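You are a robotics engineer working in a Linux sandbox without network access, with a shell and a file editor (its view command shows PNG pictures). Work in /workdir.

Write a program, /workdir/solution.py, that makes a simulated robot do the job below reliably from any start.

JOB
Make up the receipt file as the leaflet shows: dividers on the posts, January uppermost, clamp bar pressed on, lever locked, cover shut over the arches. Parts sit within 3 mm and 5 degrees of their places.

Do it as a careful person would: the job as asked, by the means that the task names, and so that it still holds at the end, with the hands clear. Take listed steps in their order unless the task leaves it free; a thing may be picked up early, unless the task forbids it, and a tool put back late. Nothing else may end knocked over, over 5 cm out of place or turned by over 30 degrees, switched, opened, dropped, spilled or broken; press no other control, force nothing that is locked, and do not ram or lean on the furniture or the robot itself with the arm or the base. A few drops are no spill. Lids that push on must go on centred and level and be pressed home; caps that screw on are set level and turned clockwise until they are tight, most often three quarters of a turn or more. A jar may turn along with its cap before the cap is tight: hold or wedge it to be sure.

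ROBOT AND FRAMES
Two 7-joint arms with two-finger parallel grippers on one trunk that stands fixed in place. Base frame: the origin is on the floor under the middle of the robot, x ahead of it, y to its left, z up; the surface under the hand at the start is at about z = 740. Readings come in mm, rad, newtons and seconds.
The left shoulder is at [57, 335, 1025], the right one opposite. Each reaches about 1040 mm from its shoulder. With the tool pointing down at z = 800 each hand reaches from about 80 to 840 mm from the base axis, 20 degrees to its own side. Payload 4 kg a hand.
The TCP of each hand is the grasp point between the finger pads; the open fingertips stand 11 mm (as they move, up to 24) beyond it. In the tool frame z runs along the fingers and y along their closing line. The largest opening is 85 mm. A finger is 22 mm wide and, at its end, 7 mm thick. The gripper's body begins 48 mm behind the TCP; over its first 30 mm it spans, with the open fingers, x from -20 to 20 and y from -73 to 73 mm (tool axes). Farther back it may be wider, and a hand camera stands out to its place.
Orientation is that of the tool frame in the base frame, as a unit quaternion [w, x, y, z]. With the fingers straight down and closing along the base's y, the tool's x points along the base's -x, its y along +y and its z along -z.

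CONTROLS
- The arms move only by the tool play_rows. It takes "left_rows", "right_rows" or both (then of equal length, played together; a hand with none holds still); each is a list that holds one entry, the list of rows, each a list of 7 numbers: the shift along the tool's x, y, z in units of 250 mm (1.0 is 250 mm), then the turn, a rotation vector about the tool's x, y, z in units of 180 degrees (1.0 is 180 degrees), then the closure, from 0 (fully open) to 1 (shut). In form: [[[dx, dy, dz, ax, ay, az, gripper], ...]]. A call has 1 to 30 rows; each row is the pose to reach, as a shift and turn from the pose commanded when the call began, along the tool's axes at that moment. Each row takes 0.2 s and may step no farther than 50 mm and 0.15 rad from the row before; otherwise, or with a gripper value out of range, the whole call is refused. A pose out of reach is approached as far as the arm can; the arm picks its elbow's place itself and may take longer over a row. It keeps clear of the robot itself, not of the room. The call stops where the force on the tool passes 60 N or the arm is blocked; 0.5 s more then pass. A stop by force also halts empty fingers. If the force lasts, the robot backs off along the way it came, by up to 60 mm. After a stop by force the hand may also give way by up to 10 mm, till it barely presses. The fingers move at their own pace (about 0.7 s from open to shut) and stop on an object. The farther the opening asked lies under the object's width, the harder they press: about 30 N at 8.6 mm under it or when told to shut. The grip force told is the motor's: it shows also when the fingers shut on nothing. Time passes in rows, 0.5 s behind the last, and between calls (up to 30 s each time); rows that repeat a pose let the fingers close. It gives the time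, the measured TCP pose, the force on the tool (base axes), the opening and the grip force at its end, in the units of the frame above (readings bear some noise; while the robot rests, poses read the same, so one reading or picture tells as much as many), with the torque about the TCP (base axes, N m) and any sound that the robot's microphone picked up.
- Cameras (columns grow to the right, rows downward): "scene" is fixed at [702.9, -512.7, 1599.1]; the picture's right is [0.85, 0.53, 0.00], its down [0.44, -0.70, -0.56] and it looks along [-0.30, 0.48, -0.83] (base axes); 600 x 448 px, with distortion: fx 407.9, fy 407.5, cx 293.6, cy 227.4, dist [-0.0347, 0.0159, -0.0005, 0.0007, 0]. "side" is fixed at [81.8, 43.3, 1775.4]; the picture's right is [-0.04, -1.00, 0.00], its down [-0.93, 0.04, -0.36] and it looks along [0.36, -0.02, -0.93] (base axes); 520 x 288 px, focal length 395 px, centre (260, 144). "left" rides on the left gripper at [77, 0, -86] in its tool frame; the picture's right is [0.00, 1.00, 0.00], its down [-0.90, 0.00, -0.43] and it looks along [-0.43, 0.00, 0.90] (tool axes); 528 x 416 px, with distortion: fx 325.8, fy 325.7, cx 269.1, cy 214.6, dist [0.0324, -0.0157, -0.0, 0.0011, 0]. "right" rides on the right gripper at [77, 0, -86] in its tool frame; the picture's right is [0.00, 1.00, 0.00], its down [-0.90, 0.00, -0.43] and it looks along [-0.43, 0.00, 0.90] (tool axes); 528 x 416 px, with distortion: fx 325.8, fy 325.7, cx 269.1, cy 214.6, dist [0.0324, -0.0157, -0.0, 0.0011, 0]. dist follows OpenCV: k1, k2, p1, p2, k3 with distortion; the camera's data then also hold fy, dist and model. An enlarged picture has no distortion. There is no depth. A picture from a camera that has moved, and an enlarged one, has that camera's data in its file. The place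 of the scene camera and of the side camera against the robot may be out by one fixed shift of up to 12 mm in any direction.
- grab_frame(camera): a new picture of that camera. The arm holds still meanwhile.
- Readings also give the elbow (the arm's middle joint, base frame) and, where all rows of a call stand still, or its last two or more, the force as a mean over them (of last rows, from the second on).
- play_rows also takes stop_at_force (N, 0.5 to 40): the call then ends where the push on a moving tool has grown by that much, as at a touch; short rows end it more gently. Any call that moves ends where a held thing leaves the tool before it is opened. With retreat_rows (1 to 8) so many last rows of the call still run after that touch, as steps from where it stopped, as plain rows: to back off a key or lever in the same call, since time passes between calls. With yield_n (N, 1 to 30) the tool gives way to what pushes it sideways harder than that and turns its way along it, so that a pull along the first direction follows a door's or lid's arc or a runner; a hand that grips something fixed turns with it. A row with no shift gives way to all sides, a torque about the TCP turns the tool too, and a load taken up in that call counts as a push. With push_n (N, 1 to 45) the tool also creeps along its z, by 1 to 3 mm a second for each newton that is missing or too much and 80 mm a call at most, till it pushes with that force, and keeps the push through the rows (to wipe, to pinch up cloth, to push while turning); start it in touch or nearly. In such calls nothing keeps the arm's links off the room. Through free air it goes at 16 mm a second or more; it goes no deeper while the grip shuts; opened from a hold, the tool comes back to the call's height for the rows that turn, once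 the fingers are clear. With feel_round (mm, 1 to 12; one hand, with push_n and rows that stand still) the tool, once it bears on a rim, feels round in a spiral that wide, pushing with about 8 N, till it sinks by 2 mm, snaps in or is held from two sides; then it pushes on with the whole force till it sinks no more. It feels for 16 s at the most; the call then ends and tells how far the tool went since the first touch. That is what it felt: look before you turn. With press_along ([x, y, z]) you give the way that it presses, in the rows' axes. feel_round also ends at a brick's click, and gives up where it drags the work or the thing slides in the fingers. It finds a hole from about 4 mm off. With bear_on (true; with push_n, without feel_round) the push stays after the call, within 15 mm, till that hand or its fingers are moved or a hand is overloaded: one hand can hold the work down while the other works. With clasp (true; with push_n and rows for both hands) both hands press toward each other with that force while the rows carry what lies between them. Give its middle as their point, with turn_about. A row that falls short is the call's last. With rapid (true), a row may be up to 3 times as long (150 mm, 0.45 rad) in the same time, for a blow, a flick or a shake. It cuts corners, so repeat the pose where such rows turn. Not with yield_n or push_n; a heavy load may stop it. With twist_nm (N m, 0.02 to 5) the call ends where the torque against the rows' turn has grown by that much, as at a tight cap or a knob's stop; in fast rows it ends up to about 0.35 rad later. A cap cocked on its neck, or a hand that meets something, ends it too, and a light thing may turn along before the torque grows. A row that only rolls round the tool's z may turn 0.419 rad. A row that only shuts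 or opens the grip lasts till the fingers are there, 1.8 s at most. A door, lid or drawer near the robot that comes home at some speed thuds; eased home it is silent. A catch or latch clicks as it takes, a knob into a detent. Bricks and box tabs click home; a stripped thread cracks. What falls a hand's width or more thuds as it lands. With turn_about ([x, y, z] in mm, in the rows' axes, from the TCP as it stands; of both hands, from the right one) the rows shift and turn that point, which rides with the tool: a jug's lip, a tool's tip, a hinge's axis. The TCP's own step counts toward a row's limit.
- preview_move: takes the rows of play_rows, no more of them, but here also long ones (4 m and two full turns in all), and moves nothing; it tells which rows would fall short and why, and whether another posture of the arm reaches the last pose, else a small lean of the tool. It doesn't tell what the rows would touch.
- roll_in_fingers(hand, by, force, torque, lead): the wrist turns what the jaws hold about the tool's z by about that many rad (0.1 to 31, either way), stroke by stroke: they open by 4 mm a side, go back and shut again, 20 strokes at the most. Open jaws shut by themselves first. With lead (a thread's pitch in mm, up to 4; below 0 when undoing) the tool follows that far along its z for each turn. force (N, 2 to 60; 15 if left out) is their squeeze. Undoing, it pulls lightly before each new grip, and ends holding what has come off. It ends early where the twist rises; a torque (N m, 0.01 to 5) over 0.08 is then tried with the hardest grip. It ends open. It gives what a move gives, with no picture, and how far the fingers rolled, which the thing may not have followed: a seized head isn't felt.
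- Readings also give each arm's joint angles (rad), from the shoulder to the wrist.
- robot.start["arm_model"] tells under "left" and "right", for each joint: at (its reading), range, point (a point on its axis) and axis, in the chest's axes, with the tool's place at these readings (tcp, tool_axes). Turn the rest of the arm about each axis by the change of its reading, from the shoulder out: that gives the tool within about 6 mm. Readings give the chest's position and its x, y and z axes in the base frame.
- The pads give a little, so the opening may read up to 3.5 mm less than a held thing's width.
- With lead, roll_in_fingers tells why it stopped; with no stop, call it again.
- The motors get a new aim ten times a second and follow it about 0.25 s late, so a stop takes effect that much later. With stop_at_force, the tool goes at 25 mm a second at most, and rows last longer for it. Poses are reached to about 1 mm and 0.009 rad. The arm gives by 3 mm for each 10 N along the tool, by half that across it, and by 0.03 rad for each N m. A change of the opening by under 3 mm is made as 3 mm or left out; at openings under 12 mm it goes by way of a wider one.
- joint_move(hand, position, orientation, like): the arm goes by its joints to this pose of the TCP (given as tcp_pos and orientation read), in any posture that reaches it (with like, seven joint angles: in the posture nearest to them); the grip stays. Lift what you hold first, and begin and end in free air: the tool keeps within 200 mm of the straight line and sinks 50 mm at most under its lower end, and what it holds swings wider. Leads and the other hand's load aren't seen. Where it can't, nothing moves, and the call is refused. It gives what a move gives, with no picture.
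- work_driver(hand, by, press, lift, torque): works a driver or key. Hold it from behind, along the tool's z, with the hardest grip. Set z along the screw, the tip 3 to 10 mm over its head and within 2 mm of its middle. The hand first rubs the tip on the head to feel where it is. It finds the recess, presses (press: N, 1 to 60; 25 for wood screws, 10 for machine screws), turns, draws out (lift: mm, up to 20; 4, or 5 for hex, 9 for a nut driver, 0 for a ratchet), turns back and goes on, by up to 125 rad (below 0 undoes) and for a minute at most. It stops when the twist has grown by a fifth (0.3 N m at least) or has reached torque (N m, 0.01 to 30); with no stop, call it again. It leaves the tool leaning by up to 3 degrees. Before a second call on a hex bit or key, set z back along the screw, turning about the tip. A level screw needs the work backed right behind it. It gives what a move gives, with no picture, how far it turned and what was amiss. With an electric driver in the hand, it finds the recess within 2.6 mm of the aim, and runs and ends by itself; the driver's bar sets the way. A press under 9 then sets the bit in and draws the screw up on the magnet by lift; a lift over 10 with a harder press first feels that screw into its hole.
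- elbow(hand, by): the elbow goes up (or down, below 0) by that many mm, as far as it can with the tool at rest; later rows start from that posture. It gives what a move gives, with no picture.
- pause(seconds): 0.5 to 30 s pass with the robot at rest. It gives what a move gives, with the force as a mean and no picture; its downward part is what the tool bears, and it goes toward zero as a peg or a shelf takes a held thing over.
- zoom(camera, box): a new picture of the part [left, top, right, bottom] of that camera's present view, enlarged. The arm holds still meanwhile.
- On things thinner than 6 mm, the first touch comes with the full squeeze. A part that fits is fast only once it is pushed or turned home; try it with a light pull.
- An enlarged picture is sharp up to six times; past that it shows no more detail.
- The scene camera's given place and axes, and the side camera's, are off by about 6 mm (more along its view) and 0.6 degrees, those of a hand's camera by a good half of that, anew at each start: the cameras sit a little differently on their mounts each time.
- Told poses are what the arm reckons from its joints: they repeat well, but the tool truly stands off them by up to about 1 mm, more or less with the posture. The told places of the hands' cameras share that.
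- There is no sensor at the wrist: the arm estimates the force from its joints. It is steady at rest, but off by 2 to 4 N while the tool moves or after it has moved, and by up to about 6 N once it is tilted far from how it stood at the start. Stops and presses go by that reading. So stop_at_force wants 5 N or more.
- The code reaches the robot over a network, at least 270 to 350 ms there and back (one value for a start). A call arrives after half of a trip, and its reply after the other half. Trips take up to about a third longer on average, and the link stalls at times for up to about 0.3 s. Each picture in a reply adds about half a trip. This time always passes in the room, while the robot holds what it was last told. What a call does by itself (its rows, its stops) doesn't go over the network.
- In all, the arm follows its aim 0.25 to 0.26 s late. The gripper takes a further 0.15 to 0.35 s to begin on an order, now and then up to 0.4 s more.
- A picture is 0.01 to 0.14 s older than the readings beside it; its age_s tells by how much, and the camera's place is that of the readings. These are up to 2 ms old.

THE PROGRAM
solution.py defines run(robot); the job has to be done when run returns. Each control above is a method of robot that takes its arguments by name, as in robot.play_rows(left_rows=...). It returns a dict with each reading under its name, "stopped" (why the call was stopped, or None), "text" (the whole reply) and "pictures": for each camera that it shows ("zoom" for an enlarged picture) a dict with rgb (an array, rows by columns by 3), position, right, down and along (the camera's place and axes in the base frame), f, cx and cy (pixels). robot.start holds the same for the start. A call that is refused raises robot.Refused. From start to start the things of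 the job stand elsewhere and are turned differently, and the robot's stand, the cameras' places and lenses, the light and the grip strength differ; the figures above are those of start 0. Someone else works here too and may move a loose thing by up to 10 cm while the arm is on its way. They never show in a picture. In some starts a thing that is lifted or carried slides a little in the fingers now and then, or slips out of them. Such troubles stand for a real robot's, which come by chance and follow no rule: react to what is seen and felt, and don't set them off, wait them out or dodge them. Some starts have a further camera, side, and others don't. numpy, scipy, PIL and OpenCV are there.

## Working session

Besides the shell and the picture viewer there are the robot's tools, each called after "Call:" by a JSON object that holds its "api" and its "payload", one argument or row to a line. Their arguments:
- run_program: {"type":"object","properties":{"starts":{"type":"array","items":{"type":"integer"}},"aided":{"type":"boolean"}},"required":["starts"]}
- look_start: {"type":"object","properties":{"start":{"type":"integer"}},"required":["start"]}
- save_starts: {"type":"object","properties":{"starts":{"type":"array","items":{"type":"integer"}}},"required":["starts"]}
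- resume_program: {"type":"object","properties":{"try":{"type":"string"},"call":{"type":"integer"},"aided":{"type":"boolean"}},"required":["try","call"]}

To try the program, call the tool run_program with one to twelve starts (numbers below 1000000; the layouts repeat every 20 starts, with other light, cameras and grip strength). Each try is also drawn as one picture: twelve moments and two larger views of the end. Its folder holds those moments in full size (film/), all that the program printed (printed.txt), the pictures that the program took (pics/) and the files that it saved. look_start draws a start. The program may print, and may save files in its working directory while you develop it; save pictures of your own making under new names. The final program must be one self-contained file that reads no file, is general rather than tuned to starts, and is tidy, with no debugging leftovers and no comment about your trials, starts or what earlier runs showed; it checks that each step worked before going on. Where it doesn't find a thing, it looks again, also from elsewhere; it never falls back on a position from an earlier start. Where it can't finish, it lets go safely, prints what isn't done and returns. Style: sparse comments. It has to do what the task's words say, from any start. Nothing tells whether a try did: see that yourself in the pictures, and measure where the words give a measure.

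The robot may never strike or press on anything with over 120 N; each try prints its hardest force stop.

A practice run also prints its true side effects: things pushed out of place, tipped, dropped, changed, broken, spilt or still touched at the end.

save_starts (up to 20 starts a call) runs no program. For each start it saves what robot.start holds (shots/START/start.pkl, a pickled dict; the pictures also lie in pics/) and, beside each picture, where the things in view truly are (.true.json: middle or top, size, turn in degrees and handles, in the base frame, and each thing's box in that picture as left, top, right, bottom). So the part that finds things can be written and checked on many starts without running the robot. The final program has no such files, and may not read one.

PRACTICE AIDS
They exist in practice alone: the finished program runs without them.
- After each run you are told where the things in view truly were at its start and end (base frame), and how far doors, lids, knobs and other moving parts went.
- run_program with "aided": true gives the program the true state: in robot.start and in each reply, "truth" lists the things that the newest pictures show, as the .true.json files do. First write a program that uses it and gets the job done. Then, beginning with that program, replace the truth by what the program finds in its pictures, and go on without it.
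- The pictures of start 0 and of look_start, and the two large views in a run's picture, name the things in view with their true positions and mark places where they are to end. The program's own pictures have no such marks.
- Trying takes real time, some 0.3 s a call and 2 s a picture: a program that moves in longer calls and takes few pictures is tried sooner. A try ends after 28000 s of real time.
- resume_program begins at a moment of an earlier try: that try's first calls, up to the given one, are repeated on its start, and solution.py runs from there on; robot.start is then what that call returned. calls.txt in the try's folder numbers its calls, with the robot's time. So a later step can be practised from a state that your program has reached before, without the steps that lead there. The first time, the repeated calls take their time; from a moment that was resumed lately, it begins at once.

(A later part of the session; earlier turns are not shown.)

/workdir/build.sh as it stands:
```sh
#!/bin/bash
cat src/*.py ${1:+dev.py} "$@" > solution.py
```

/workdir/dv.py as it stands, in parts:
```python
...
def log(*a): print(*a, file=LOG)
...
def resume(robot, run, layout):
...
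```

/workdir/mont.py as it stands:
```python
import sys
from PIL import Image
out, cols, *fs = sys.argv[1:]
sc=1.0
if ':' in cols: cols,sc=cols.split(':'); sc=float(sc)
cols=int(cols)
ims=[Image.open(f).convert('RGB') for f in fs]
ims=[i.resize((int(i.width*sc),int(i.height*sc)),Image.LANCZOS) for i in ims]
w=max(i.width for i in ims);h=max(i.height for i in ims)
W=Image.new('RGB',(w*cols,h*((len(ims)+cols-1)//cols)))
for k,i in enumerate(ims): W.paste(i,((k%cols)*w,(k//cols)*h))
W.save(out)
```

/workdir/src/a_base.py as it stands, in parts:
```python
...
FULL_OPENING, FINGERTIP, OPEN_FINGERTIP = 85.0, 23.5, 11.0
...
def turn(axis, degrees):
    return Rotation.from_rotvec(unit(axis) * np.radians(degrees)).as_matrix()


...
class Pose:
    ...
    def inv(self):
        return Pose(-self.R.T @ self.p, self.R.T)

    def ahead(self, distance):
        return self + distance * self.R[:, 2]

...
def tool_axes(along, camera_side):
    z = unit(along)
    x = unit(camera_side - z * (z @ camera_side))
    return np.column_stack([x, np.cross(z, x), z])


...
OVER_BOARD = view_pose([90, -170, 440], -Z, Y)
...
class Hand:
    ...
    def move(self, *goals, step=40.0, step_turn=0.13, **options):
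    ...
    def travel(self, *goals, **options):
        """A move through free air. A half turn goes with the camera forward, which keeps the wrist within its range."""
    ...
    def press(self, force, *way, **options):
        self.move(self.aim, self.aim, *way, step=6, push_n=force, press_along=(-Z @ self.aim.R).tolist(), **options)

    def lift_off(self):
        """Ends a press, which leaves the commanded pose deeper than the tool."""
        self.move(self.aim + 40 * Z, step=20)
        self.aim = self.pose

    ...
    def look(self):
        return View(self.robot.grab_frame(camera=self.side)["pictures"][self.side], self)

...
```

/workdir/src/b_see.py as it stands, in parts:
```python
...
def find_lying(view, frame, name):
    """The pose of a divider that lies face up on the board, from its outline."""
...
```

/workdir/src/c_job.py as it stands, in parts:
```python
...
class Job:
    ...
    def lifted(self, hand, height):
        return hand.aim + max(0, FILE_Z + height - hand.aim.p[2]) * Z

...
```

```bash
cd /workdir && cat src/b_see.py
```

```text
def spot_file(views):
    """Rough place of the file: the best match of its outline on the wooden board in a plan view."""
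    cell = 4.0
    xs, ys = np.arange(120, 880, cell), np.arange(-640, 640, cell)
    seen = np.array([warmth(view.sample(grid(Pose([0, 0, FILE_Z]), xs, ys))) for view in views])
    wood = np.nan_to_num(np.clip((seen - 0.09) / 0.06, -1, 1)).sum(0) / np.maximum(np.isfinite(seen).sum(0), 1)
    best = (-np.inf, None)
    us, vs = np.arange(-170, 340, cell), np.arange(-300, 490, cell)
    for yaw in np.arange(-10, 10.1, 2):
        x, y, _ = np.moveaxis(grid(Pose(R=turn(Z, -yaw)), us, vs), -1, 0)

        def within(x0, x1, y0, y1, margin=0):
            return (x > x0 - margin) & (x < x1 + margin) & (y > y0 - margin) & (y < y1 + margin)

        pattern = 2.0 * within(*BOARD) - within(*BOARD, margin=25)
        pattern[within(-FILE_HALF, FILE_HALF, *FILE_ENDS)] = -1
        pattern[within(110, 400, -20, 500)] = 0
        score = cv2.matchTemplate(wood.astype(np.float32), pattern.astype(np.float32), cv2.TM_CCORR) / np.abs(pattern).sum()
        row, column = np.unravel_index(score.argmax(), score.shape)
        if score[row, column] > best[0]:
            best = score[row, column], Pose([xs[column] - us[0], ys[row] - vs[0], FILE_Z], turn(Z, yaw))
    return best[1] if best[0] > 0.3 else None


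def file_edges(view, frame, reach):
    """The cover's outline against the wood, where the view has the cover's side of it."""
    (y0, y1), half = FILE_ENDS, FILE_HALF
    edges = []
    for points, normal in ((line((-half, y0 + 8), (-half, y1 - 8), 5), -X), (line((half, y0 + 8), (half, y1 - 8), 5), X),
                           (line((8 - half, y0), (half - 8, y0), 4), -Y), (line((8 - half, y1), (half - 8, y1), 4), Y)):
        points = points[np.isfinite(view.sample(frame @ points)[:, 0])]
        if len(points) < 6 or (frame.inv() @ view.camera.p - points[0]) @ normal > 0:
            continue
        t, colours = profiles(view, frame, points, normal, reach)
        warm = warmth(colours)
        rows, k, found = peaks(t, gaussian_filter1d(warm, 2, axis=1, order=1))
        inner, outer = warm[rows, k - 7], warm[rows, k + 7]
        good = (outer - inner > 0.12) & (outer - inner < 0.42) & (np.abs(inner + 0.05) < 0.13) & (colours[rows, k - 7].sum(1) > 90)
        if good.sum() >= 6:
            edges.append(Edge(view, frame, points, normal, found, good))
    return edges


class FingerHole:
    """The hole in the spine, through which the wood shows."""

    def __init__(self, view, frame):
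        steps = np.arange(-24, 24.1, 0.5)
        points = grid(frame + frame.R @ FINGER_HOLE, steps, steps)
        warm = np.nan_to_num(warmth(view.sample(points)))
        wood = np.clip((warm - np.median(warm) - 0.08) / 0.1, 0, 1)
        self.found = 250 < wood.sum() / 4 < 620
        self.view, self.sight = view, view.sight(np.tensordot(wood, points) / max(wood.sum(), 1))

    def misses(self, frame):
        return np.full(10, (self.view.hit(self.sight, frame) - FINGER_HOLE)[1])


def fit_frame(frame, edges, spread):
    """Shifts and turns a frame onto edges; spread is how far it may be out in x, y, z and yaw."""
    def misses(change):
        return np.concatenate([edge.misses(moved(frame, change)) for edge in edges] + [change / spread])

    return moved(frame, least_squares(misses, np.zeros(4), loss="cauchy", f_scale=0.4).x)


class Pad:
    """The grey flank of an open finger's pad, which the hand's camera always has in sight."""

    def __init__(self, view, side):
        self.view = view
        self.frame = view.tool @ Pose(PAD_FLANK * [1, side, 1], np.column_stack([side * Y, Z, side * X]))
        cell = 0.25
        xs, ys = np.arange(-18, 18.1, cell), np.arange(-36, 36.1, cell)
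        colours = np.nan_to_num(view.sample(grid(self.frame, xs, ys)))
        light = cv2.GaussianBlur(np.log(colours.sum(-1) + 20), (0, 0), 1.5)
        along, across = np.clip(np.gradient(light), -0.08, 0.08).astype(np.float32)
        sides, tip = np.zeros((2, 151, 23), np.float32)
        sides[:, 0], sides[:110, -1], tip[-1] = 1, -1, 1
        score = cv2.matchTemplate(across, sides, cv2.TM_CCORR) + cv2.matchTemplate(np.abs(along), 3 * tip, cv2.TM_CCORR)
        row, column = np.unravel_index(score.argmax(), score.shape)
        self.sight = view.sight(self.frame @ [xs[column + 11], ys[row + 75], 0])
        self.colour = colours[row + 15:row + 125, column + 5:column + 18].mean((0, 1))

    def misses(self):
        return self.view.hit(self.sight, self.frame)[:2]


def balance_white(view):
    grey = sum(Pad(view, side).colour for side in (-1, 1))
    view.hand.white = view.hand.white * grey / grey.mean()


def calibrate(frame, views, hands):
    """Fits the file's place together with the mount errors of the hands' cameras."""
    spread = np.tile([4, 4, 4, 0.35, 0.35, 0.35], len(hands))
    pads = [Pad(view, side) for view in views for side in (-1, 1)]

    def place(values):
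        for hand, error in zip(hands, values[3:].reshape(-1, 6)):
            hand.mount_error = error
        return moved(frame, np.insert(values[:3], 2, 0))

    def misses(values):
        trial = place(values)
        return np.concatenate([edge.misses(trial) * 3 / len(edge.sights) ** 0.5 for edge in edges]
                              + [pad.misses() for pad in pads] + [values[3:] / spread])

    for reach in (9.0, 4.0, 2.0):
        edges = [edge for view in views for edge in file_edges(view, frame, reach)]
        if len(edges) < 6:
            return None
        guess = np.r_[np.zeros(3), np.ravel([hand.mount_error for hand in hands])]
        frame = place(least_squares(misses, guess, loss="soft_l1", f_scale=0.5, x_scale="jac").x)
    return frame if np.median(np.abs(np.concatenate([edge.misses(frame) for edge in edges]))) < 0.6 else None


def follow_file(view, frame):
    """The file's place after a small shift, or None where it is not there."""
    for reach in (8.0, 2.5):
        edges, hole = file_edges(view, frame, reach), FingerHole(view, frame)
        if not hole.found or sum(abs(edge.normal[0]) * len(edge.sights) for edge in edges) < 30:
            return None
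        frame = fit_frame(frame, edges + [hole], np.array([50, 50, 0.01, 20]))
    return frame if np.median(np.abs(np.concatenate([edge.misses(frame) for edge in edges]))) < 0.6 else None


def hue_match(colours, name, least):
    """True where a colour has the hue of the named divider and at least the given saturation."""
    h, s, v = np.moveaxis(cv2.cvtColor(np.nan_to_num(colours).reshape(1, -1, 3).astype(np.float32) / 255, cv2.COLOR_RGB2HSV)[0], -1, 0)
    off = np.abs((h[:, None] - np.array(list(DIVIDERS.values())) + 180) % 360 - 180)
    match = (off.argmin(1) == list(DIVIDERS).index(name)) & (off.min(1) < 28) & (s > least) & (v > 0.1)
    return match.reshape(colours.shape[:-1])


def sheet_colour(view, frame, name):
    inside = view.sample(grid(frame, np.linspace(-50, 50, 20), np.linspace(-45, -15, 8)))
    own = hue_match(inside, name, 0.25)
    return np.median(chroma(inside[own]), axis=0) if own.mean() > 0.5 else None


def spot_sheet(view, frame, name):
    """Rough pose of a held divider that may have slid in its own plane."""
    colour = sheet_colour(view, frame, name)
    if colour is None:
        return None
    best = (-np.inf, None)
    xs, ys = np.arange(-130.0, 131), np.arange(-110.0, 71)
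    x, y = np.meshgrid(xs[40:-40], ys[40:-40])
    inward = np.minimum(SHEET_HALF - np.abs(x), SHEET_MARGIN - y)
    pattern = (np.sign(inward) * (np.abs(inward) < 12)).astype(np.float32)
    for yaw in np.arange(-12, 12.1, 1.5):
        turned = frame @ Pose(R=turn(Z, yaw))
        unlike = np.nan_to_num(np.linalg.norm(chroma(view.sample(grid(turned, xs, ys))) - colour, axis=-1), nan=0.06)
        score = cv2.matchTemplate(np.clip((0.06 - unlike) / 0.02, -1, 1).astype(np.float32), pattern, cv2.TM_CCORR)
        row, column = np.unravel_index(score.argmax(), score.shape)
        if score[row, column] > best[0]:
            best = score[row, column], turned @ Pose([column - 40, row - 40, 0])
    return best[1]


def fit_sheet(view, frame, name):
    """The pose of a divider (origin between its holes, on its face) from its punched end."""
    colour = sheet_colour(view, frame, name)
    if colour is None:
        return None
    half, margin = SHEET_HALF, SHEET_MARGIN
    for reach in (6.0, 2.0):
        edges = []
        for points, normal in ((line((4 - half, margin), (half - 4, margin), 2.5), Y),
                               (line((-half, -50), (-half, margin - 4), 2.5), -X), (line((half, -50), (half, margin - 4), 2.5), X)):
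            t, colours = profiles(view, frame, points, normal, reach)
            unlike = np.linalg.norm(chroma(colours) - colour, axis=-1)
            rise = gaussian_filter1d(unlike, 2, axis=1, order=1)
            rows, k, found = peaks(t, rise, rise * (np.roll(unlike, 6, axis=1) < 0.05))
            good = (unlike[rows, k - 7] < 0.05) & (unlike[rows, k + 7] - unlike[rows, k - 7] > 0.05)
            if good.sum() < 6:
                return None
            edges.append(Edge(view, frame, points, normal, found, good))
        frame = fit_frame(frame, edges, np.array([50, 50, 10, 20]))
    return frame if all(np.median(np.abs(edge.misses(frame))) < 0.5 for edge in edges) else None


def find_divider(view, rack, name):
    """A divider that stands in the rack: a frame at the punched end of its top edge, y along that edge."""
    top = rack + RACK_TOP * Z
    cell, spacing = 0.4, 2.0
    xs, ys = np.arange(90, 280, cell), np.arange(-20, 500, spacing)
    colours = view.sample(grid(top, xs, ys))
    seen = np.isfinite(colours[..., 0])
    colours = gaussian_filter1d(np.nan_to_num(colours), 0.8, axis=0)
    tint = np.cos(np.radians(DIVIDERS[name] - np.array([0, 120, 240])))
    ridge = -gaussian_filter1d(colours @ tint, 0.9 / cell, axis=1, order=2, truncate=6) / np.median(colours[seen])
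    ridge = np.maximum(ridge, 0) * hue_match(colours, name, 0.06)
    evidence = ((ridge / (ridge + 0.008) - 0.22) * seen).astype(np.float32)
    pattern = np.r_[np.full(int(170 / spacing), 1.0), np.full(int(24 / spacing), -2.0)].astype(np.float32)[:, None]
    best = (-np.inf,)
    for slope in np.arange(-0.06, 0.061, 0.003):
        shear = np.array([[1, slope * spacing / cell, 0], [0, 1, 0]])
        straight = cv2.warpAffine(evidence, shear, evidence.shape[::-1], flags=cv2.WARP_INVERSE_MAP | cv2.INTER_LINEAR)
        score = cv2.matchTemplate(straight, pattern, cv2.TM_CCORR)
        row, column = np.unravel_index(score.argmax(), score.shape)
        if score[row, column] > best[0]:
            end = row + int(170 / spacing) - 0.5
            best = score[row, column], xs[column] + slope * end * spacing, ys[0] + end * spacing, slope
    score, x, y, slope = best
    find_divider.score = score
    return top @ Pose([x, y, 0], turn(Z, -np.degrees(slope))) if score > 12 else None


def fit_plate(view, bar):
    """The pose of the clamp bar (origin under its middle) from its ends, seen from above against the yellow divider."""
    length, width, thickness = BAR_PLATE
    frame = bar @ Pose(thickness * Z)
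    for reach in (7.0, 1.5):
        edges = []
        for end in (-1, 1):
            for points, normal in ((line((end * length, -5), (end * length, 5), 1), end * X),
                                   (line((end * 46, width), (end * 56, width), 1), Y), (line((end * 46, -width), (end * 56, -width), 1), -Y)):
                t, colours = profiles(view, frame, points, normal, reach)
                yellow = colours @ [0.5, 0.5, -1]
                rows, k, found = peaks(t, gaussian_filter1d(yellow, 2, axis=1, order=1))
                inner, outer = yellow[rows, k - 7], yellow[rows, k + 7]
                good = (outer - inner > 12) & (inner < 0.75 * outer)
                if good.sum() >= 4:
                    edges.append(Edge(view, frame, points, normal, found, good))
        if len(edges) < 4:
            return None
        frame = fit_frame(frame, edges, np.array([50, 50, 1, 20]))
    fit_plate.m = [float(np.median(edge.misses(frame)).round(2)) for edge in edges]
    if len(edges) < 5 or any(abs(np.median(edge.misses(frame))) > 1 for edge in edges):
        return None
    return frame @ Pose(-thickness * Z)


def bar_evidence(view, frame, xs, ys):
    """How much each cell of a plan looks like the clamp bar's black block, and how much like its metal plate."""
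    points = grid(frame, xs, ys)
    colours = view.sample(points)
    seen = np.isfinite(colours[..., 0]) & ~view.behind_fingers(points)
    colours = np.clip(np.nan_to_num(colours), 0, 255)
    ground = cv2.medianBlur(colours.astype(np.uint8), 2 * int(24 / (xs[1] - xs[0])) + 1).astype(np.float32)
    light = colours.sum(-1) / (ground.sum(-1) + 10)
    plain = np.clip((0.14 - warmth(colours)) / 0.07, 0, 1) * seen
    dark = np.clip((0.72 - light) / 0.2, 0, 1)
    unlike = np.linalg.norm(chroma(colours) - chroma(ground), axis=-1) / 0.05 + np.maximum(light - 1.05, 0) / 0.3
    return (plain * dark).astype(np.float32), (plain * (1 - dark) * np.minimum(unlike, 1)).astype(np.float32)


def spot_bar(view, frame):
    """Likely places of the clamp bar, the best first: a black block with plate beyond both its ends."""
    cell, frame = 1.5, frame + 12 * Z
    xs, ys = np.arange(-120, 400, cell), np.arange(-400, 400, cell)
    block, plate = bar_evidence(view, frame, xs, ys)
    steps, yaws, scores = np.arange(-42, 43) * cell, np.arange(0, 180, 7.5), []
    for yaw in yaws:
        u, v, _ = np.abs(np.moveaxis(grid(Pose(R=turn(Z, -yaw)), steps, steps), -1, 0))
        inside, around = (u < 13) & (v < 6), (u < 22) & (v < 16) & ((u > 17) | (v > 11))
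        ends = (u > 18) & (u < 56) & (v < 9)
        scores.append(cv2.filter2D(block, -1, inside / inside.sum() - 1.5 * around / around.sum())
                      + 0.6 * cv2.filter2D(plate, -1, ends / ends.sum()))
    x, y = np.meshgrid(xs, ys)
    eyelets = (np.abs(np.abs(x) - POST_X) < 14) & (np.abs(y - 165) < 35)
    mechanism = (np.abs(x) < 65) & (y > 8) & (y < 75)
    score = (np.max(scores, 0) - 0.5 * (eyelets | (x < -FILE_HALF) | (x > BOARD[1] + 10))) * ~mechanism
    places = []
    while len(places) < 3 and score.max() > 0.45:
        at = np.unravel_index(score.argmax(), score.shape)
        places.append(frame @ Pose([x[at], y[at], -9], turn(Z, yaws[np.argmax([s[at] for s in scores])])))
        places[-1].score = score[at]
        score[np.hypot(x - x[at], y - y[at]) < 40] = 0
    return places


def outline(eye, corners, steps):
    """The patch of a level plan, with these steps along both sides, that a convex body hides from the eye."""
    flat = (eye + (corners - eye) * eye[2] / (eye - corners)[:, 2:])[:, :2]
    hull = cv2.convexHull(((flat - steps[0]) / (steps[1] - steps[0]) * 16).astype(np.int32))
    return cv2.fillConvexPoly(np.zeros((len(steps),) * 2, np.uint8), hull, 255, cv2.LINE_AA, 4).astype(np.float32) / 255


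def free_pose(values):
    x, y, z, yaw, pitch, roll = values
    return Pose([x, y, z], turn(Z, yaw) @ turn(Y, pitch) @ turn(X, roll))


def descend(mismatch, start, size, calls):
    simplex = np.vstack([start, start + size * np.diag([1, 1, 1.5, 1, 1.5, 3])])
    return minimize(lambda values: mismatch(free_pose(values)), start, method="Nelder-Mead",
                    options={"initial_simplex": simplex, "maxfev": calls})


def fit_bar(views, bar):
    """The clamp bar's full pose (origin under the middle of its plate) from its outline in several views."""
    cell, steps = 0.6, np.arange(-78, 78, 0.6)
    frame = Pose(bar @ [0, 0, 8])
    plans = [(view.camera.p - frame.p, *bar_evidence(view, frame, steps, steps)) for view in views]
    signs = np.array(np.meshgrid([-1, 1], [-1, 1], [0, 1])).reshape(3, -1).T
    plate = signs * BAR_PLATE
    block = np.where(signs == 0, BAR_PLATE[2], signs * BAR_BLOCK)

    def mismatch(middle):
        pose, total = middle.ahead(-9.5), 0
        corners = pose @ plate
        # only the plate's uppermost face shows grey: the others mirror what the bar lies on
        axis = 1 + np.abs(pose.R[2, 1:]).argmax()
        face = corners[(signs[:, axis] > 0) == (pose.R[2, axis] > 0)]
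        for eye, dark, metal in plans:
            black = outline(eye, pose @ block, steps)
            if (eye - pose.p) @ pose.R[:, 2] < 0:
                black *= 1 - outline(eye, corners, steps)
            total += np.vdot(black, 0.5 - dark) + 0.5 * np.vdot(outline(eye, face, steps) * (1 - black), 0.4 - metal)
        return total * cell ** 2 / len(plans)

    tries = [descend(mismatch, np.array([0, 0, 0, bar.yaw(), 0, roll]), 4, 220) for roll in (-90, -35, 0, 35, 90)]
    best = descend(mismatch, min(tries, key=lambda result: result.fun).x, 2, 300)
    fit_bar.score = round(best.fun), [round(t.fun) for t in tries]
    return frame @ free_pose(best.x).ahead(-9.5) if best.fun < -70 else None


def tab_place(name):
    return (list(DIVIDERS).index(name) - 2.5) * SHEET_HALF / 3


def find_lying(view, frame, name):
    """The pose of a divider that lies face up on the board, from its outline."""
    cell, steps = 1.2, np.arange(-330, 330, 1.2)
    plane = Pose(frame @ [90, -100, 8])
    points = grid(plane, steps, steps)
    colours = view.sample(points)
    own = hue_match(colours, name, 0.55 if name in ("orange", "yellow") else 0.22)
    patches = cv2.findContours(cv2.morphologyEx(own.astype(np.uint8), cv2.MORPH_OPEN, np.ones((7, 7))), cv2.RETR_EXTERNAL, cv2.CHAIN_APPROX_SIMPLE)[0]
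    if not patches:
        return None
    (x, y), (width, length), angle = cv2.minAreaRect(max(patches, key=cv2.contourArea))
    yaw = (angle + 90 * (width > length) + 90) % 180 - 90
    against = ((0.5 - own) * (np.isfinite(colours[..., 0]) & ~view.behind_fingers(points))).astype(np.float32)
    eye, signs = view.camera.p - plane.p, np.array([[-1, -1, 0], [-1, 1, 0], [1, 1, 0], [1, -1, 0]])
    body = signs * [SHEET_HALF, SHEET_LENGTH / 2, 0]
    tab = signs * [10, TAB / 2, 0] + [tab_place(name), -(SHEET_LENGTH + TAB) / 2, 0]

    def mismatch(pose, corners=body):
        return np.vdot(outline(eye, pose @ corners, steps), against) * cell ** 2

    best = descend(mismatch, np.array([steps[0] + x * cell, steps[0] + y * cell, 0, yaw, 0, 0]), 3, 300)
    best = descend(mismatch, best.x, 1.5, 300)
    pose = free_pose(best.x)
    tabs = [mismatch(pose, tab * flip) for flip in ([1, 1, 1], [-1, 1, 1], [1, -1, 1], [-1, -1, 1])]
    find_lying.m = round(best.fun / SHEET_HALF / SHEET_LENGTH, 3), np.round(tabs)
    if best.fun > -0.85 * SHEET_HALF * SHEET_LENGTH or pose.R[2, 2] < 0.9 or abs(pose.p[2]) > 35 or tabs[0] > min(tabs) + 60:
        return None
    return plane @ pose @ Pose((SHEET_LENGTH / 2 - SHEET_MARGIN) * Y)


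def cover_is_shut(view, frame):
    """A cover that has not caught stands high, and from above the posts it hides the wood beyond the file's end."""
    beyond = warmth(view.sample(grid(frame, np.linspace(-70, 70, 15), FILE_ENDS[0] - np.linspace(8, 16, 5))))
    dividers = warmth(view.sample(grid(frame, np.linspace(-70, 70, 15), np.linspace(-190, -30, 15))))
    cover_is_shut.m = np.mean(beyond > 0.12), np.mean(dividers < 0.12)
    return np.mean(beyond > 0.12) > 0.8 and np.mean(dividers < 0.12) > 0.95
```

```bash
cd /workdir && cat dv.py r4.py r3.py lg.sh; cat tmp/row; ls runs; tail -5 runs/03[4-7]*/calls.txt | cut -c1-160
```

```text
import sys, re
LOG = open('log.txt', 'w', buffering=1)
J = [None]; NP = [0]
def log(*a): print(*a, file=LOG)
def caller():
    f = sys._getframe(2)
    while f and not isinstance(f.f_locals.get('self'), Job) or (f and f.f_code.co_name in ('carry', 'align', 'w')): f = f.f_back
    return f'{f.f_code.co_name}:{f.f_lineno}' if f else '?'
def rel(P):
    F = J[0].file if J[0] and J[0].file else Pose()
    Q = F.inv() @ P
    return f"{Q.p.round(1).tolist()} rv{np.degrees(rotvec(Q.R)).round(1).tolist()}"
def extra(h): return ' '.join(l[:160] for l in h.reply['text'].split('\n') if re.search('heard|reach|short|left the|slid|slip', l) and not l.startswith('stopped'))
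_play = Hand.play
def play(h, poses, **o):
    r = _play(h, poses, **o)
    F = J[0].file if J[0] and J[0].file else Pose()
    log(h.reply['clock'], h.side[0], caller(), (F.inv() @ poses[-1].p).round(1).tolist(), 'd', (h.pose.p - poses[-1].p).round(1).tolist(), 'F', h.force.round(1).tolist(), 'w', h.width,
        'STOP' if r else '', (h.reply['stopped'] or '')[:110], extra(h))
    return r
Hand.play = play
_View = View.__init__
def vinit(v, picture, hand):
    _View(v, picture, hand); NP[0] += 1; v.n = NP[0]
    os.makedirs('v', exist_ok=True)
    d = {k: x for k, x in v.__dict__.items() if k != 'rgb'}; d['hand'] = (hand.side, hand.mount_error, hand.white); d['told'] = (v.told.p, v.told.R)
    F = J[0].file if J[0] and J[0].file else Pose(); d['file'] = (F.p, F.R)
    Image.fromarray(v.rgb.astype(np.uint8)).save(f'v/{v.n}.png', compress_level=1); pickle.dump(d, open(f'v/{v.n}.pk', 'wb'))
View.__init__ = vinit
def watch(name):
    f = globals()[name]
    def w(*a, **k):
        r = f(*a, **k)
        vs = [x.n for x in (a[0] if isinstance(a[0], list) else a[:1]) if isinstance(x, View)]
        given = [rel(x) for x in a[1:] if isinstance(x, Pose)] if name in ('fit_sheet', 'spot_sheet', 'fit_plate', 'fit_bar') else []
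        out = [f'{rel(x)[:22]} {x.score:.2f}' for x in r] if isinstance(r, list) else (fmt(r) if name in ('calibrate', 'spot_file') else rel(r)) if isinstance(r, Pose) else r
        log('  ', name, 'v', vs, *[x for x in a if isinstance(x, str)], *given, '->', out, getattr(w, 'score', ''), getattr(w, 'm', ''))
        return r
    globals()[name] = w
for _n in ('spot_file', 'calibrate', 'follow_file', 'spot_sheet', 'fit_sheet', 'find_divider', 'fit_plate', 'spot_bar', 'fit_bar', 'cover_is_shut', 'find_lying'): watch(_n)
def facts(job, tag):
    if 'truth' not in job.robot.start: return
    T = {}
    for c in ('scene', 'left'):
        T.update({t['name']: t for t in job.robot.grab_frame(camera=c).get('truth', [])})
    log('TRUTH', tag, '; '.join(f"{n.replace('receipt file', 'rf').replace(' divider', '')} " + (str(t['now']) if 'now' in t else f"{t['centre']} {t.get('yaw')} {t.get('tilt')}") for n, t in T.items() if 'leaflet' not in n and 'table' not in n))
_init = Job.__init__
def jinit(job, robot): _init(job, robot); J[0] = job
Job.__init__ = jinit
def after(name):
    f = getattr(Job, name)
    def w(job, *a):
        try: return f(job, *a)
        except Exception as e: log('EXC', name, repr(e)); raise
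        finally:
            log('DONE', name, *a[:1])
            pickle.dump({k: (getattr(job, k).p, getattr(job, k).R) for k in ('file', 'rack') if getattr(job, k)} | {h.side: (h.mount_error, h.white) for h in (job.left, job.right)}, open('state.pk', 'wb'))
            facts(job, name)
    setattr(Job, name, w)
for _n in ('survey', 'file_divider', 'mount_bar', 'lock_lever', 'shut_cover'): after(_n)
def resume(robot, run, layout):
    st = pickle.load(open(f'/workdir/shots/{layout % 20}/start.pkl', 'rb'))
    for k in st:
        if k not in robot.start: robot.start[k] = st[k]
    r = robot.pause(seconds=0.5)
    job = Job(robot); s = pickle.load(open(f'/workdir/runs/{run}/state.pk', 'rb'))
    job.file, job.rack = Pose(*s['file']), Pose(*s['rack'])
    for h in (job.left, job.right):
        h.read(r); h.aim = h.pose; h.opening = 0 if r[h.side + '_grip_force'] > 5 else min(85, h.width); h.mount_error, h.white = s[h.side]
    return job

def run(robot):
    job = resume(robot, '033_start60', 0); hand = job.right
    job.file = job.rack
    real = job.draw_divider; calls = []
    def first(name):
        calls.append(1)
        return real(name) if len(calls) > 1 else None
    job.draw_divider = first
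    try: job.file_divider('green', 2)
    except Failed as e: print('FAILED', e)

def run(robot):
    job = resume(robot, '033_start60', 0); hand = job.right
    job.file = job.rack
    row = int(open('/workdir/tmp/row').read())
    grip = hand.aim + -40 * Z
    hold = Pose(grip.p, DIVIDER_GRIP.R).inv() @ Pose(job.rack @ [173.6, 332.6, 146], job.rack.R) @ Pose([-0.5, -SHEET_MARGIN, -SHEET_HALF], turn(Y, -90))
    clear = job.rack @ Pose([(job.rack.inv() @ grip.p)[0], -229, 207], DIVIDER_GRIP.R)
    stage = job.slanted(-35, POST_TOP + 12) @ hold.inv()
    got = []
    keep = Hand.play; Hand.play = lambda h, poses, **o: got.extend(poses)
    hand.move(grip + job.rack.R @ [0, -100, 60], clear, stage + 30 * Z, stage); Hand.play = keep
    rows = [[*map(float, s.p / 250), *map(float, rotvec(s.R) / np.pi), 1.0 if i < row - 2 else 0.9] for i, s in enumerate([hand.aim.inv() @ p for p in got[:row + 1]])]
    hand.read(robot.play_rows(right_rows=[rows])); hand.aim = hand.pose; print(len(got), rel(hand.pose))
    hand.opening = 12; hand.travel(hand.aim + 80 * Z)
    hand.opening = 85; hand.travel(job.lifted(hand, 220), job.file @ view_pose([110, -90, 440], -Z, Y))
    hand.look()
    r = robot.grab_frame(camera='scene'); Image.fromarray(r['pictures']['scene']['rgb']).save('scene.png')
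#!/bin/bash
# lg.sh run 'start pattern' nlines width
awk "/$2/{p=1} p" runs/$1/log.txt | grep -v TRUTH | sed 's/stopped in row \([0-9]*\) ([a-z]* hand): the force on the tool changed.*/touch r\1/; s/, /,/g; s/\.0\b//g; s/rv\[0,0,/rv[/g' | cut -c1-${4:-170} | head -${3:-40}
4
002_start1
003_start0
004_start0
005_start0
006_start0
007_start0
008_start0
009_start0
010_start0
011_start0
012_start0
012_start6
013_start6
014_start21
014_start23
014_start24
014_start25
014_start27
014_start28
014_start30
014_start35
014_start36
014_start37
014_start38
014_start39
015_start6
016_start6
017_start6
018_start6
019_start6
020_start6
021_start6
022_start6
023_start6
024_start6
025_start0
025_start6
026_start0
027_start4
027_start6
028_start15
028_start8
029_start8
030_start41
030_start42
030_start43
030_start45
030_start47
030_start48
030_start49
030_start50
030_start55
030_start57
031_start41
032_start41
033_start60
033_start66
033_start68
033_start71
033_start72
033_start73
033_start74
033_start76
034_start60
035_start60
036_start60
037_start60
038_start60tail: option used in invalid context -- 5
```

```bash
cd /workdir && for r in 034 035 036 037; do tail -n 2 runs/${r}_start60/calls.txt | cut -c1-120; done; ./lg.sh 038_start60 '.' 60 170; ls runs/038_start60/v runs/038_start60/film
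```

```text
63 125.6 s grab_frame
64 126.1 s grab_frame
63 125.6 s grab_frame
64 126.1 s grab_frame
63 127.4 s grab_frame
64 128.0 s grab_frame
63 124.7 s grab_frame
64 125.2 s grab_frame
129.4 r file_divider:776 [90,-202.5,329.2] d [0.4,0,0.3] F [1.1,2.2,0.6] w 85.3   
   find_lying v [1] green -> [147.4,50.1,-1.3] rv[-4.2,3.6,29.5]  (np.float64(-0.95),array([-126., 112., 105., 106.],dtype=float32))
133.4 r drag_divider:863 [223.7,-82.5,42.4] d [0.8,-0.8,-0.6] F [-0.5,2.2,1.3] w 85.3   
136.4 r drag_divider:864 [223.7,-82.5,-2.6] d [1.1,-0.8,23.6] F [2,2.3,1.7] w 85.3 STOP touch r11
142.8 r drag_divider:868 [170,-217.8,21] d [0.7,2.6,-9.1] F [0.7,6.5,4.1] w 85.3 STOP  
144.4 r drag_divider:869 [170.7,-215.1,51.9] d [-0.3,-1.9,-2.4] F [1.9,1.2,-0.3] w 85.3   
147.3 r file_divider:776 [90,-202.5,329.2] d [0.5,0,0.8] F [-0.3,1.4,-1.6] w 85.3   
   find_lying v [2] green -> [155.2,-7.3,7] rv[0.5,5.3,15.1]  (np.float64(-0.974),array([-127., 107., 107., 107.],dtype=float32))
151 r drag_divider:863 [196.1,-155.7,39.2] d [0.6,0.3,-0] F [0.1,1.9,-0.3] w 85.3   
153.5 r drag_divider:864 [196.1,-155.7,-5.8] d [0.8,0,27.9] F [2.3,1.8,1.6] w 85.3 STOP touch r8
157.6 r drag_divider:868 [170,-217.8,22.1] d [-0.3,0.1,-6.4] F [-0.3,2.3,4.2] w 85.3 STOP  
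159.2 r drag_divider:869 [169.7,-217.6,55.7] d [-0.4,-0.4,-0.5] F [2.5,3.7,-1.4] w 85.3   
162 r file_divider:776 [90,-202.5,329.2] d [-0.4,1.2,-0.5] F [1.8,-1.2,0.2] w 85.3   
   find_lying v [3] green -> [145.4,-37.8,13.3] rv[4.1,4.9,14.8]  (np.float64(-0.981),array([-126.,  99., 121., 117.],dtype=float32))
165.5 r drag_divider:863 [185.3,-186.7,36.1] d [0.6,0.4,-0.9] F [0.9,1.5,0.7] w 85.3   
167.9 r drag_divider:864 [185.3,-186.7,-8.9] d [0.5,-0.1,30.3] F [-0.3,0.2,0.9] w 85.3 STOP touch r8
170.8 r drag_divider:868 [170,-217.8,21.4] d [0.3,0,-5.4] F [0.3,2.4,2] w 85.3   
172.4 r drag_divider:869 [170,-217.8,61.4] d [0.6,-0.7,-6.5] F [1,0.4,-1.1] w 85.3 STOP  
175.2 r file_divider:776 [90,-202.5,329.2] d [-0.8,1,-0.4] F [1.5,0.4,-0.4] w 85.3   
   find_lying v [4] green -> [130.6,-52.1,13.4] rv[5.1,3.2,19.2]  (np.float64(-0.98),array([-124., 105., 116., 112.],dtype=float32))
178.8 r drag_divider:863 [181.3,-197.6,33.9] d [-0.5,0.4,-0.7] F [-0.1,0.4,0.7] w 85.3   
181.2 r drag_divider:864 [181.3,-197.6,-11.1] d [-0.4,0.5,30.9] F [0.4,0.1,1.8] w 85.3 STOP touch r8
183.7 r drag_divider:868 [170,-217.8,19.8] d [0.2,-0.6,-3.9] F [0.5,-1.6,3.1] w 85.3   
185.4 r drag_divider:869 [170,-217.8,59.8] d [0.7,-0.1,-4.2] F [1,1.9,-0.8] w 85.3   
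188.3 r file_divider:776 [90,-202.5,329.2] d [-1.2,0.8,-0.7] F [1.3,0.5,-0.6] w 85.3   
   find_lying v [5] green -> [133.7,-52.9,13.5] rv[5.4,2.9,17]  (np.float64(-0.98),array([-124., 104., 117., 117.],dtype=float32))
191.8 r drag_divider:863 [178.8,-200.2,33.4] d [-0.9,-0.5,-0.8] F [1.2,0.9,2.6] w 85.3   
194.3 r drag_divider:864 [178.8,-200.2,-11.6] d [0.6,0.7,30.6] F [2.3,0.3,2.6] w 85.7 STOP touch r8
196.8 r drag_divider:868 [170,-217.8,19] d [-1.1,-1.3,-2.9] F [1.3,1.9,0.2] w 85.3   
198.4 r drag_divider:869 [170,-217.8,59] d [0,-0.9,-3.2] F [0.2,1.2,0.4] w 85.3   
201.3 r file_divider:776 [90,-202.5,329.2] d [-1.5,0.2,-0.2] F [0.1,0.8,1.6] w 85.3   
   find_lying v [6] green -> [139.9,-55.1,13.2] rv[5.5,1.9,13.3]  (np.float64(-0.981),array([-125., 104., 115., 115.],dtype=float32))
204.8 r drag_divider:863 [175.3,-205,33.1] d [-0.9,0.4,-0.6] F [0.9,2.6,0.2] w 85.3   
207.2 r drag_divider:864 [175.3,-205,-11.9] d [0.3,-0.3,30.8] F [-0.5,-1.1,2.4] w 85.3 STOP touch r7
209.4 r drag_divider:868 [170,-217.8,18.9] d [-0.6,0,-3] F [0.7,1.3,1.8] w 85.3   
211 r drag_divider:869 [170,-217.8,58.9] d [-0.6,0.3,-3.4] F [1.1,0.6,0.2] w 85.3   
213.9 r file_divider:776 [90,-202.5,329.2] d [-0.2,1.3,-0] F [0.1,2,-0.7] w 85.3   
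   find_lying v [7] green -> [142.7,-58.7,12.6] rv[5.2,2,12]  (np.float64(-0.98),array([-123.,  93., 117., 112.],dtype=float32))
217.3 r drag_divider:863 [174.8,-209.4,33.5] d [-0.1,-0,-0.6] F [2.2,0.4,1.9] w 85.3   
219.9 r drag_divider:864 [174.8,-209.4,-11.5] d [0.7,-0.3,29.8] F [1.7,0.5,2.3] w 85.7 STOP touch r8
222.1 r drag_divider:868 [170,-217.8,18.3] d [-0.7,-0.4,-2.3] F [2.2,0.6,0.8] w 85.3   
223.8 r drag_divider:869 [170,-217.8,58.3] d [-0.2,0.1,-2.2] F [0.4,1.2,0] w 85.3   
226.6 r file_divider:776 [90,-202.5,329.2] d [-0.5,1,-0.6] F [1.7,1,-1.6] w 85.3   
   find_lying v [8] green -> [141.1,-61.4,12.5] rv[5.2,1.8,11.6]  (np.float64(-0.977),array([-124.,  95., 116., 115.],dtype=float32))
230.1 r drag_divider:863 [172.1,-212.3,33.3] d [-0.5,0.2,-1.1] F [0.4,1.1,-0.9] w 85.3   
232.5 r drag_divider:864 [172.1,-212.3,-11.7] d [-0,-0.2,30.4] F [0.9,0.3,1.3] w 85.3 STOP touch r8
234.7 r drag_divider:868 [170,-217.8,18.7] d [-0.6,1.4,-2.8] F [2.1,2,3.2] w 85.3   
236.4 r drag_divider:869 [170,-217.8,58.7] d [-0.9,0.1,-4.3] F [0.4,1.3,-0.9] w 85.3   
239.2 r file_divider:776 [90,-202.5,329.2] d [0.5,-0.7,0.7] F [1.6,0.7,-1.2] w 85.3   
   find_lying v [9] green -> [141.9,-64.2,13.2] rv[5.9,0.7,11.4]  (np.float64(-0.976),array([-122.,  98., 121., 113.],dtype=float32))
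242.7 r drag_divider:863 [172.3,-215.1,32.6] d [0.3,0,0] F [1.5,0.1,0.5] w 85.3   
245.1 r drag_divider:864 [172.3,-215.1,-12.4] d [1.1,0.4,30.2] F [0.3,0.5,3.4] w 85.3 STOP touch r8
247.4 r drag_divider:868 [170,-217.8,17.8] d [-0.9,0,-2] F [1.6,2.5,4.6] w 85.3   
249.1 r drag_divider:869 [170,-217.8,57.8] d [-0.9,-0.9,-3.4] F [1.6,1.1,-0.6] w 85.3   
251.9 r file_divider:776 [90,-202.5,329.2] d [-0.7,-0.3,-0.1] F [0.7,0.6,1] w 85.3   
   find_lying v [10] green -> [141.8,-64.4,12.8] rv[5.6,0.9,11.3]  (np.float64(-0.977),array([-116.,  93., 114., 111.],dtype=float32))
EXC file_divider Failed('it could not be taken up')
DONE file_divider green
runs/038_start60/film:
00_113s.png
01_120s.png
02_133s.png
03_143s.png
04_151s.png
05_168s.png
06_179s.png
07_198s.png
08_209s.png
09_222s.png
10_247s.png
11_253s.png

runs/038_start60/v:
1.pk
1.png
10.pk
10.png
2.pk
2.png
3.pk
3.png
4.pk
4.png
5.pk
5.png
6.pk
6.png
7.pk
7.png
8.pk
8.png
9.pk
9.png
```

```bash
cd /workdir && python3 mont.py tmp/m.png 3 runs/038_start60/v/1.png runs/038_start60/v/3.png runs/038_start60/v/10.png runs/038_start60/film/02_133s.png runs/038_start60/film/03_143s.png runs/038_start60/film/10_247s.png
```

```text
(no output)
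```

View /workdir/tmp/m.png

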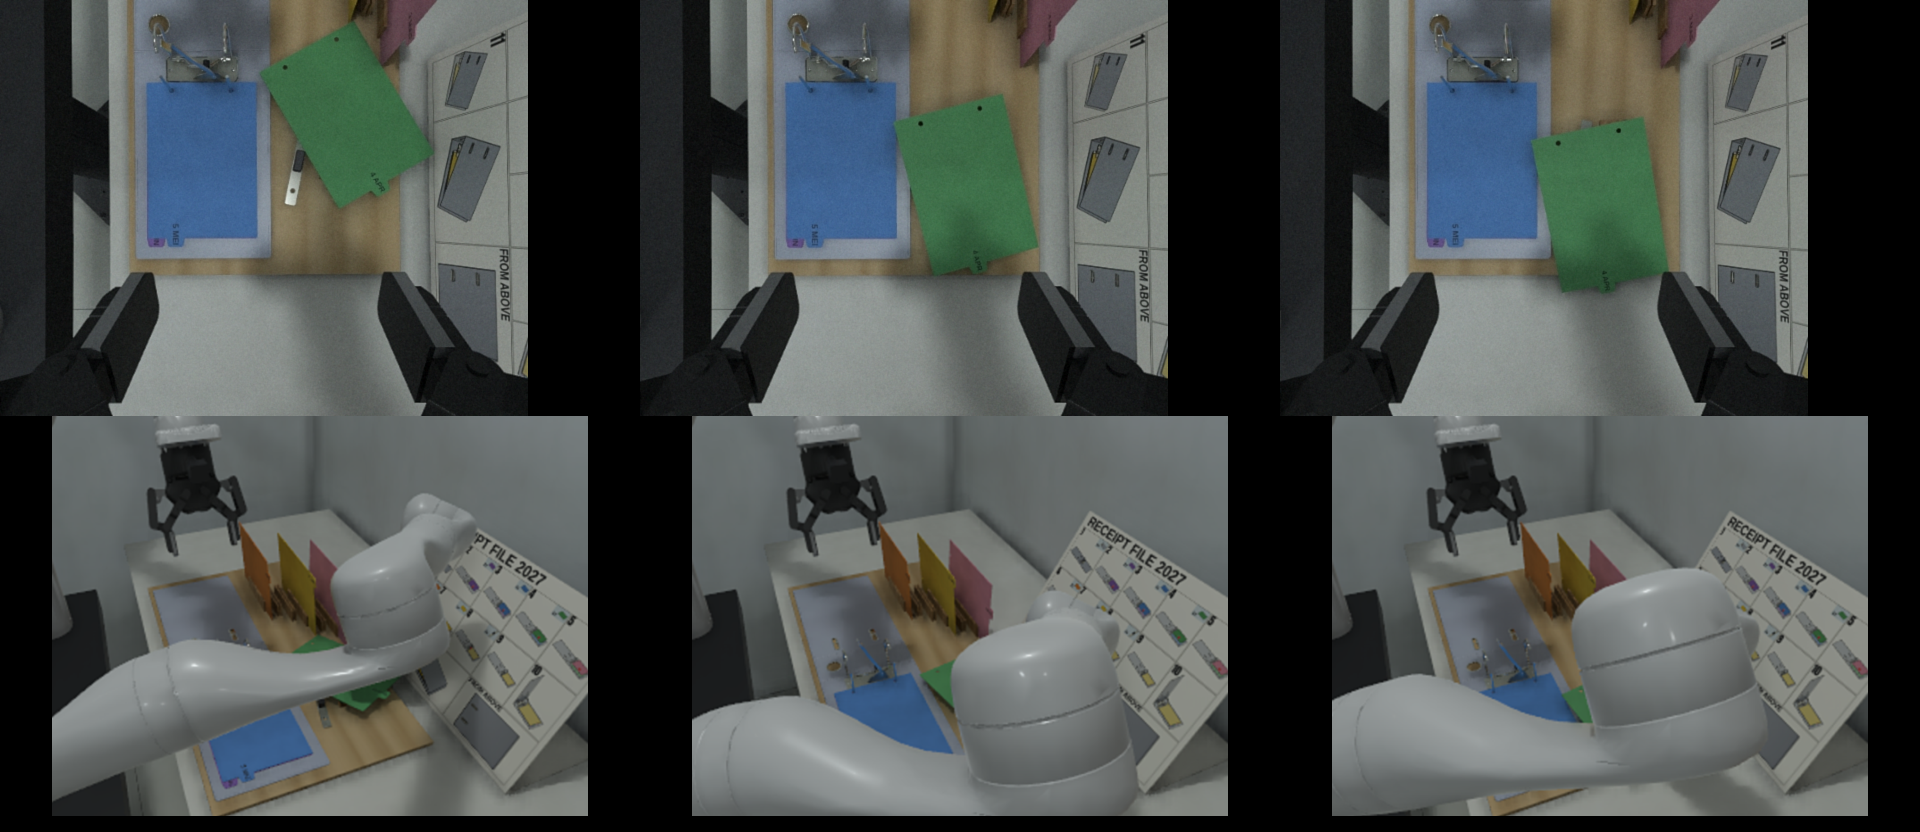

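```bash
cd /workdir && cat > r5.py <<'EOF'

def tr(job, *names):
    T = {}
    for c in ('scene', 'left', 'right'):
        T.update({t['name']: t for t in job.robot.grab_frame(camera=c).get('truth', [])})
    out = []
    for n, t in T.items():
        if any(k in n for k in names) and 'centre' in t: out.append(f"{n} {(job.file.inv() @ t['centre']).round(1).tolist()} yaw {t.get('yaw')} tilt {t.get('tilt')}")
    log('TR', '; '.join(out))

def run(robot):
    job = resume(robot, '033_start60', 0); hand = job.right
    job.file = job.rack
    hand.travel(job.file @ OVER_BOARD)
    sheet = find_lying(hand.look(), job.file, 'green')
    tr(job, 'green', 'bar')
    hand.opening = 0
    at = Pose(sheet @ (-165 * Y), job.file.R @ tool_axes(turn(X, 20) @ -Z, Y)).ahead(-FINGERTIP)
    hand.travel(at + 150 * Z, at + 25 * Z)
    hand.move(at + -20 * Z, step=3, stop_at_force=5)
    tr(job, 'green', 'bar')
    for k in range(6):
        hand.press(10, hand.aim + job.file.R @ [-8, -25, 0])
        hand.aim = hand.pose
        tr(job, 'green', 'bar')
    hand.lift_off()
    hand.opening = 85
    hand.travel(job.lifted(hand, 220), job.file @ OVER_BOARD)
    sheet = find_lying(hand.look(), job.file, 'green')
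EOF
./build.sh dv.py r5.py
```

```text
(no output)
```

Call:
{"api": "resume_program", "payload": {
  "try": "034_start60",
  "call": 64,
  "aided": true
}}

```text
start 60: the program ran to its end; ended at 168 s after 38 calls; force stops 0; side effects: none; picture: runs/039_start60/film.png
truly, at the start (base frame, mm): purple divider middle [535.0, 230.0, 822.0], turned -90.0 degrees; blue divider middle [601.0, 140.0, 822.0], turned -90.0 degrees; green divider middle [557.0, 200.0, 822.0], turned -90.0 degrees; pink divider middle [623.0, 110.0, 822.0], turned -90.0 degrees; orange divider middle [513.0, 260.0, 822.0], turned -90.0 degrees; yellow divider middle [579.0, 170.0, 822.0], turned -90.0 degrees; clamp bar middle [513.0, -116.0, 756.0], turned 168.0 degrees; receipt file lever middle [383.0, -6.0, 812.0], turned to 68.0 degrees (shut 0.0, open 68.0); receipt file arches middle [382.0, 23.0, 787.0], turned to 24.0 degrees (shut 0.0, open 25.0); receipt file middle [382.0, -107.0, 774.0], turned -90.0 degrees; receipt file spine middle [386.0, 70.0, 749.0], turned to 0.0 degrees (shut 90.0, open 0.0); filing board middle [465.0, 70.0, 758.0], turned -90.0 degrees; receipt file front board middle [382.0, 248.0, 749.0], turned to -0.0 degrees (shut 101.0, open 0.0); receipt file upper eyelet spring middle [384.0, 145.0, 750.0], slid to 0.0 (shut 0.0, open 2.0); receipt file lower eyelet spring middle [380.0, 145.0, 750.0], slid to -0.0 (shut 0.0, open 2.0); receipt file leaflet middle [787.0, -185.0, 873.0], turned -89.0 degrees
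truly, at the end (base frame, mm): purple divider middle [381.0, -121.0, 752.0], turned -90.0 degrees; blue divider middle [381.0, -120.0, 753.0], turned -90.0 degrees; green divider middle [561.0, -108.0, 761.0], turned -58.0 degrees; pink divider middle [627.0, 110.0, 822.0], turned -90.0 degrees; orange divider middle [515.0, 260.0, 822.0], turned -90.0 degrees; yellow divider middle [578.0, 170.0, 822.0], turned -90.0 degrees; clamp bar middle [512.0, -117.0, 756.0], turned 168.0 degrees; receipt file lever middle [382.0, -6.0, 812.0], turned to 68.0 degrees (shut 0.0, open 68.0); receipt file arches middle [382.0, 23.0, 787.0], turned to 24.0 degrees (shut 0.0, open 25.0); receipt file spine middle [385.0, 70.0, 749.0], turned to 0.0 degrees (shut 90.0, open 0.0); receipt file middle [382.0, -107.0, 774.0], turned -90.0 degrees; filing board middle [465.0, 70.0, 758.0], turned -90.0 degrees; receipt file front board middle [382.0, 248.0, 749.0], turned to -0.0 degrees (shut 101.0, open 0.0); receipt file leaflet middle [787.0, -185.0, 873.0], turned -89.0 degrees
truly, parts that move: receipt file lever turns from 0 (shut) to 68 (open) degrees: 68 at the start, 68 to 68 on the way, 68 at the end; receipt file arches turns from 0 (shut) to 25 (open) degrees: 24 at the start, 24 to 24 on the way, 24 at the end; receipt file spine turns from 90 (shut) to 0 (open) degrees: 0 at the start, 0 to 0 on the way, 0 at the end; receipt file front board turns from 101 (shut) to 0 (open) degrees: -0 at the start, -0 to -0 on the way, -0 at the end; receipt file upper eyelet spring slides from 0 (shut) to 2 (open) mm: 0 at the start, 0 to 0 on the way, 0 at the end; receipt file lower eyelet spring slides from 0 (shut) to 2 (open) mm: -0 at the start, -0 to -0 on the way, -0 at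 the end
```

```bash
cd /workdir && ./lg.sh 039_start60 '.' 60 170
```

```text
129.2 r ? [90,-202.5,329.2] d [0.7,0.3,0.4] F [0.6,3.1,1.9] w 85.3   
   find_lying v [1] green -> [147.6,50.2,-1.7] rv[-4.1,3.4,29.4]  (np.float64(-0.95),array([-127., 112., 103., 103.],dtype=float32))
TR green divider [197,-38.4,9] yaw -60 tilt 5; clamp bar [130,-95.4,6] yaw 168 tilt 0
134.5 r ? [228.9,-101.2,54.2] d [1,-0.6,-0.1] F [2.1,1.1,0.8] w 0   
137.3 r ? [228.9,-101.2,9.2] d [1.3,-0.3,24.1] F [0.6,-0.7,2.4] w 0 STOP touch r10
TR green divider [197,-38.4,10] yaw -61 tilt 6; clamp bar [130,-95.4,6] yaw 168 tilt 0
141.3 r ? [222.2,-126.4,33.3] d [2.5,2.6,-1.6] F [3.7,5.2,9.9] w 0   
TR green divider [189,-62.4,18] yaw -58 tilt 11; clamp bar [130,-96.4,6] yaw 168 tilt 0
145.2 r ? [216.7,-148.8,31.7] d [-0.4,0.1,-1.5] F [3.4,4,9.8] w 0   
TR green divider [180,-85.4,15] yaw -57 tilt 8; clamp bar [130,-96.4,6] yaw 168 tilt 0
149.2 r ? [208.3,-173.7,30.2] d [-1.1,-1.4,-2.6] F [0.8,1.9,7.9] w 0   
TR green divider [179,-87.4,15] yaw -57 tilt 8; clamp bar [130,-96.4,6] yaw 168 tilt 0
153.1 r ? [199.2,-200.1,27.6] d [0.1,1.1,-3.4] F [3.5,5.8,9.2] w 0   
TR green divider [179,-87.4,14] yaw -57 tilt 8; clamp bar [130,-96.4,6] yaw 168 tilt 0
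157.1 r ? [191.3,-224,24.2] d [0.3,2.1,0] F [3.5,7.4,8.5] w 0   
TR green divider [179,-87.4,11] yaw -58 tilt 5; clamp bar [130,-96.4,6] yaw 168 tilt 0
161 r ? [183.6,-246.9,24.2] d [0.1,0.5,0] F [2.8,8.3,11.5] w 0   
TR green divider [179,-87.4,11] yaw -58 tilt 5; clamp bar [130,-96.4,6] yaw 168 tilt 0
164.1 r ? [183.7,-246.4,64.2] d [-2,-5.2,-6] F [-1,0.3,-0.6] w 0 STOP  
167 r ? [90,-202.5,329.2] d [-0.2,0.1,0.5] F [2.3,1.6,-0.1] w 85.3   
   find_lying v [2] green -> [126.4,-2.2,10] rv[0.9,5.4,32.3]  (np.float64(-0.974),array([-119., 107., 115., 113.],dtype=float32))
```

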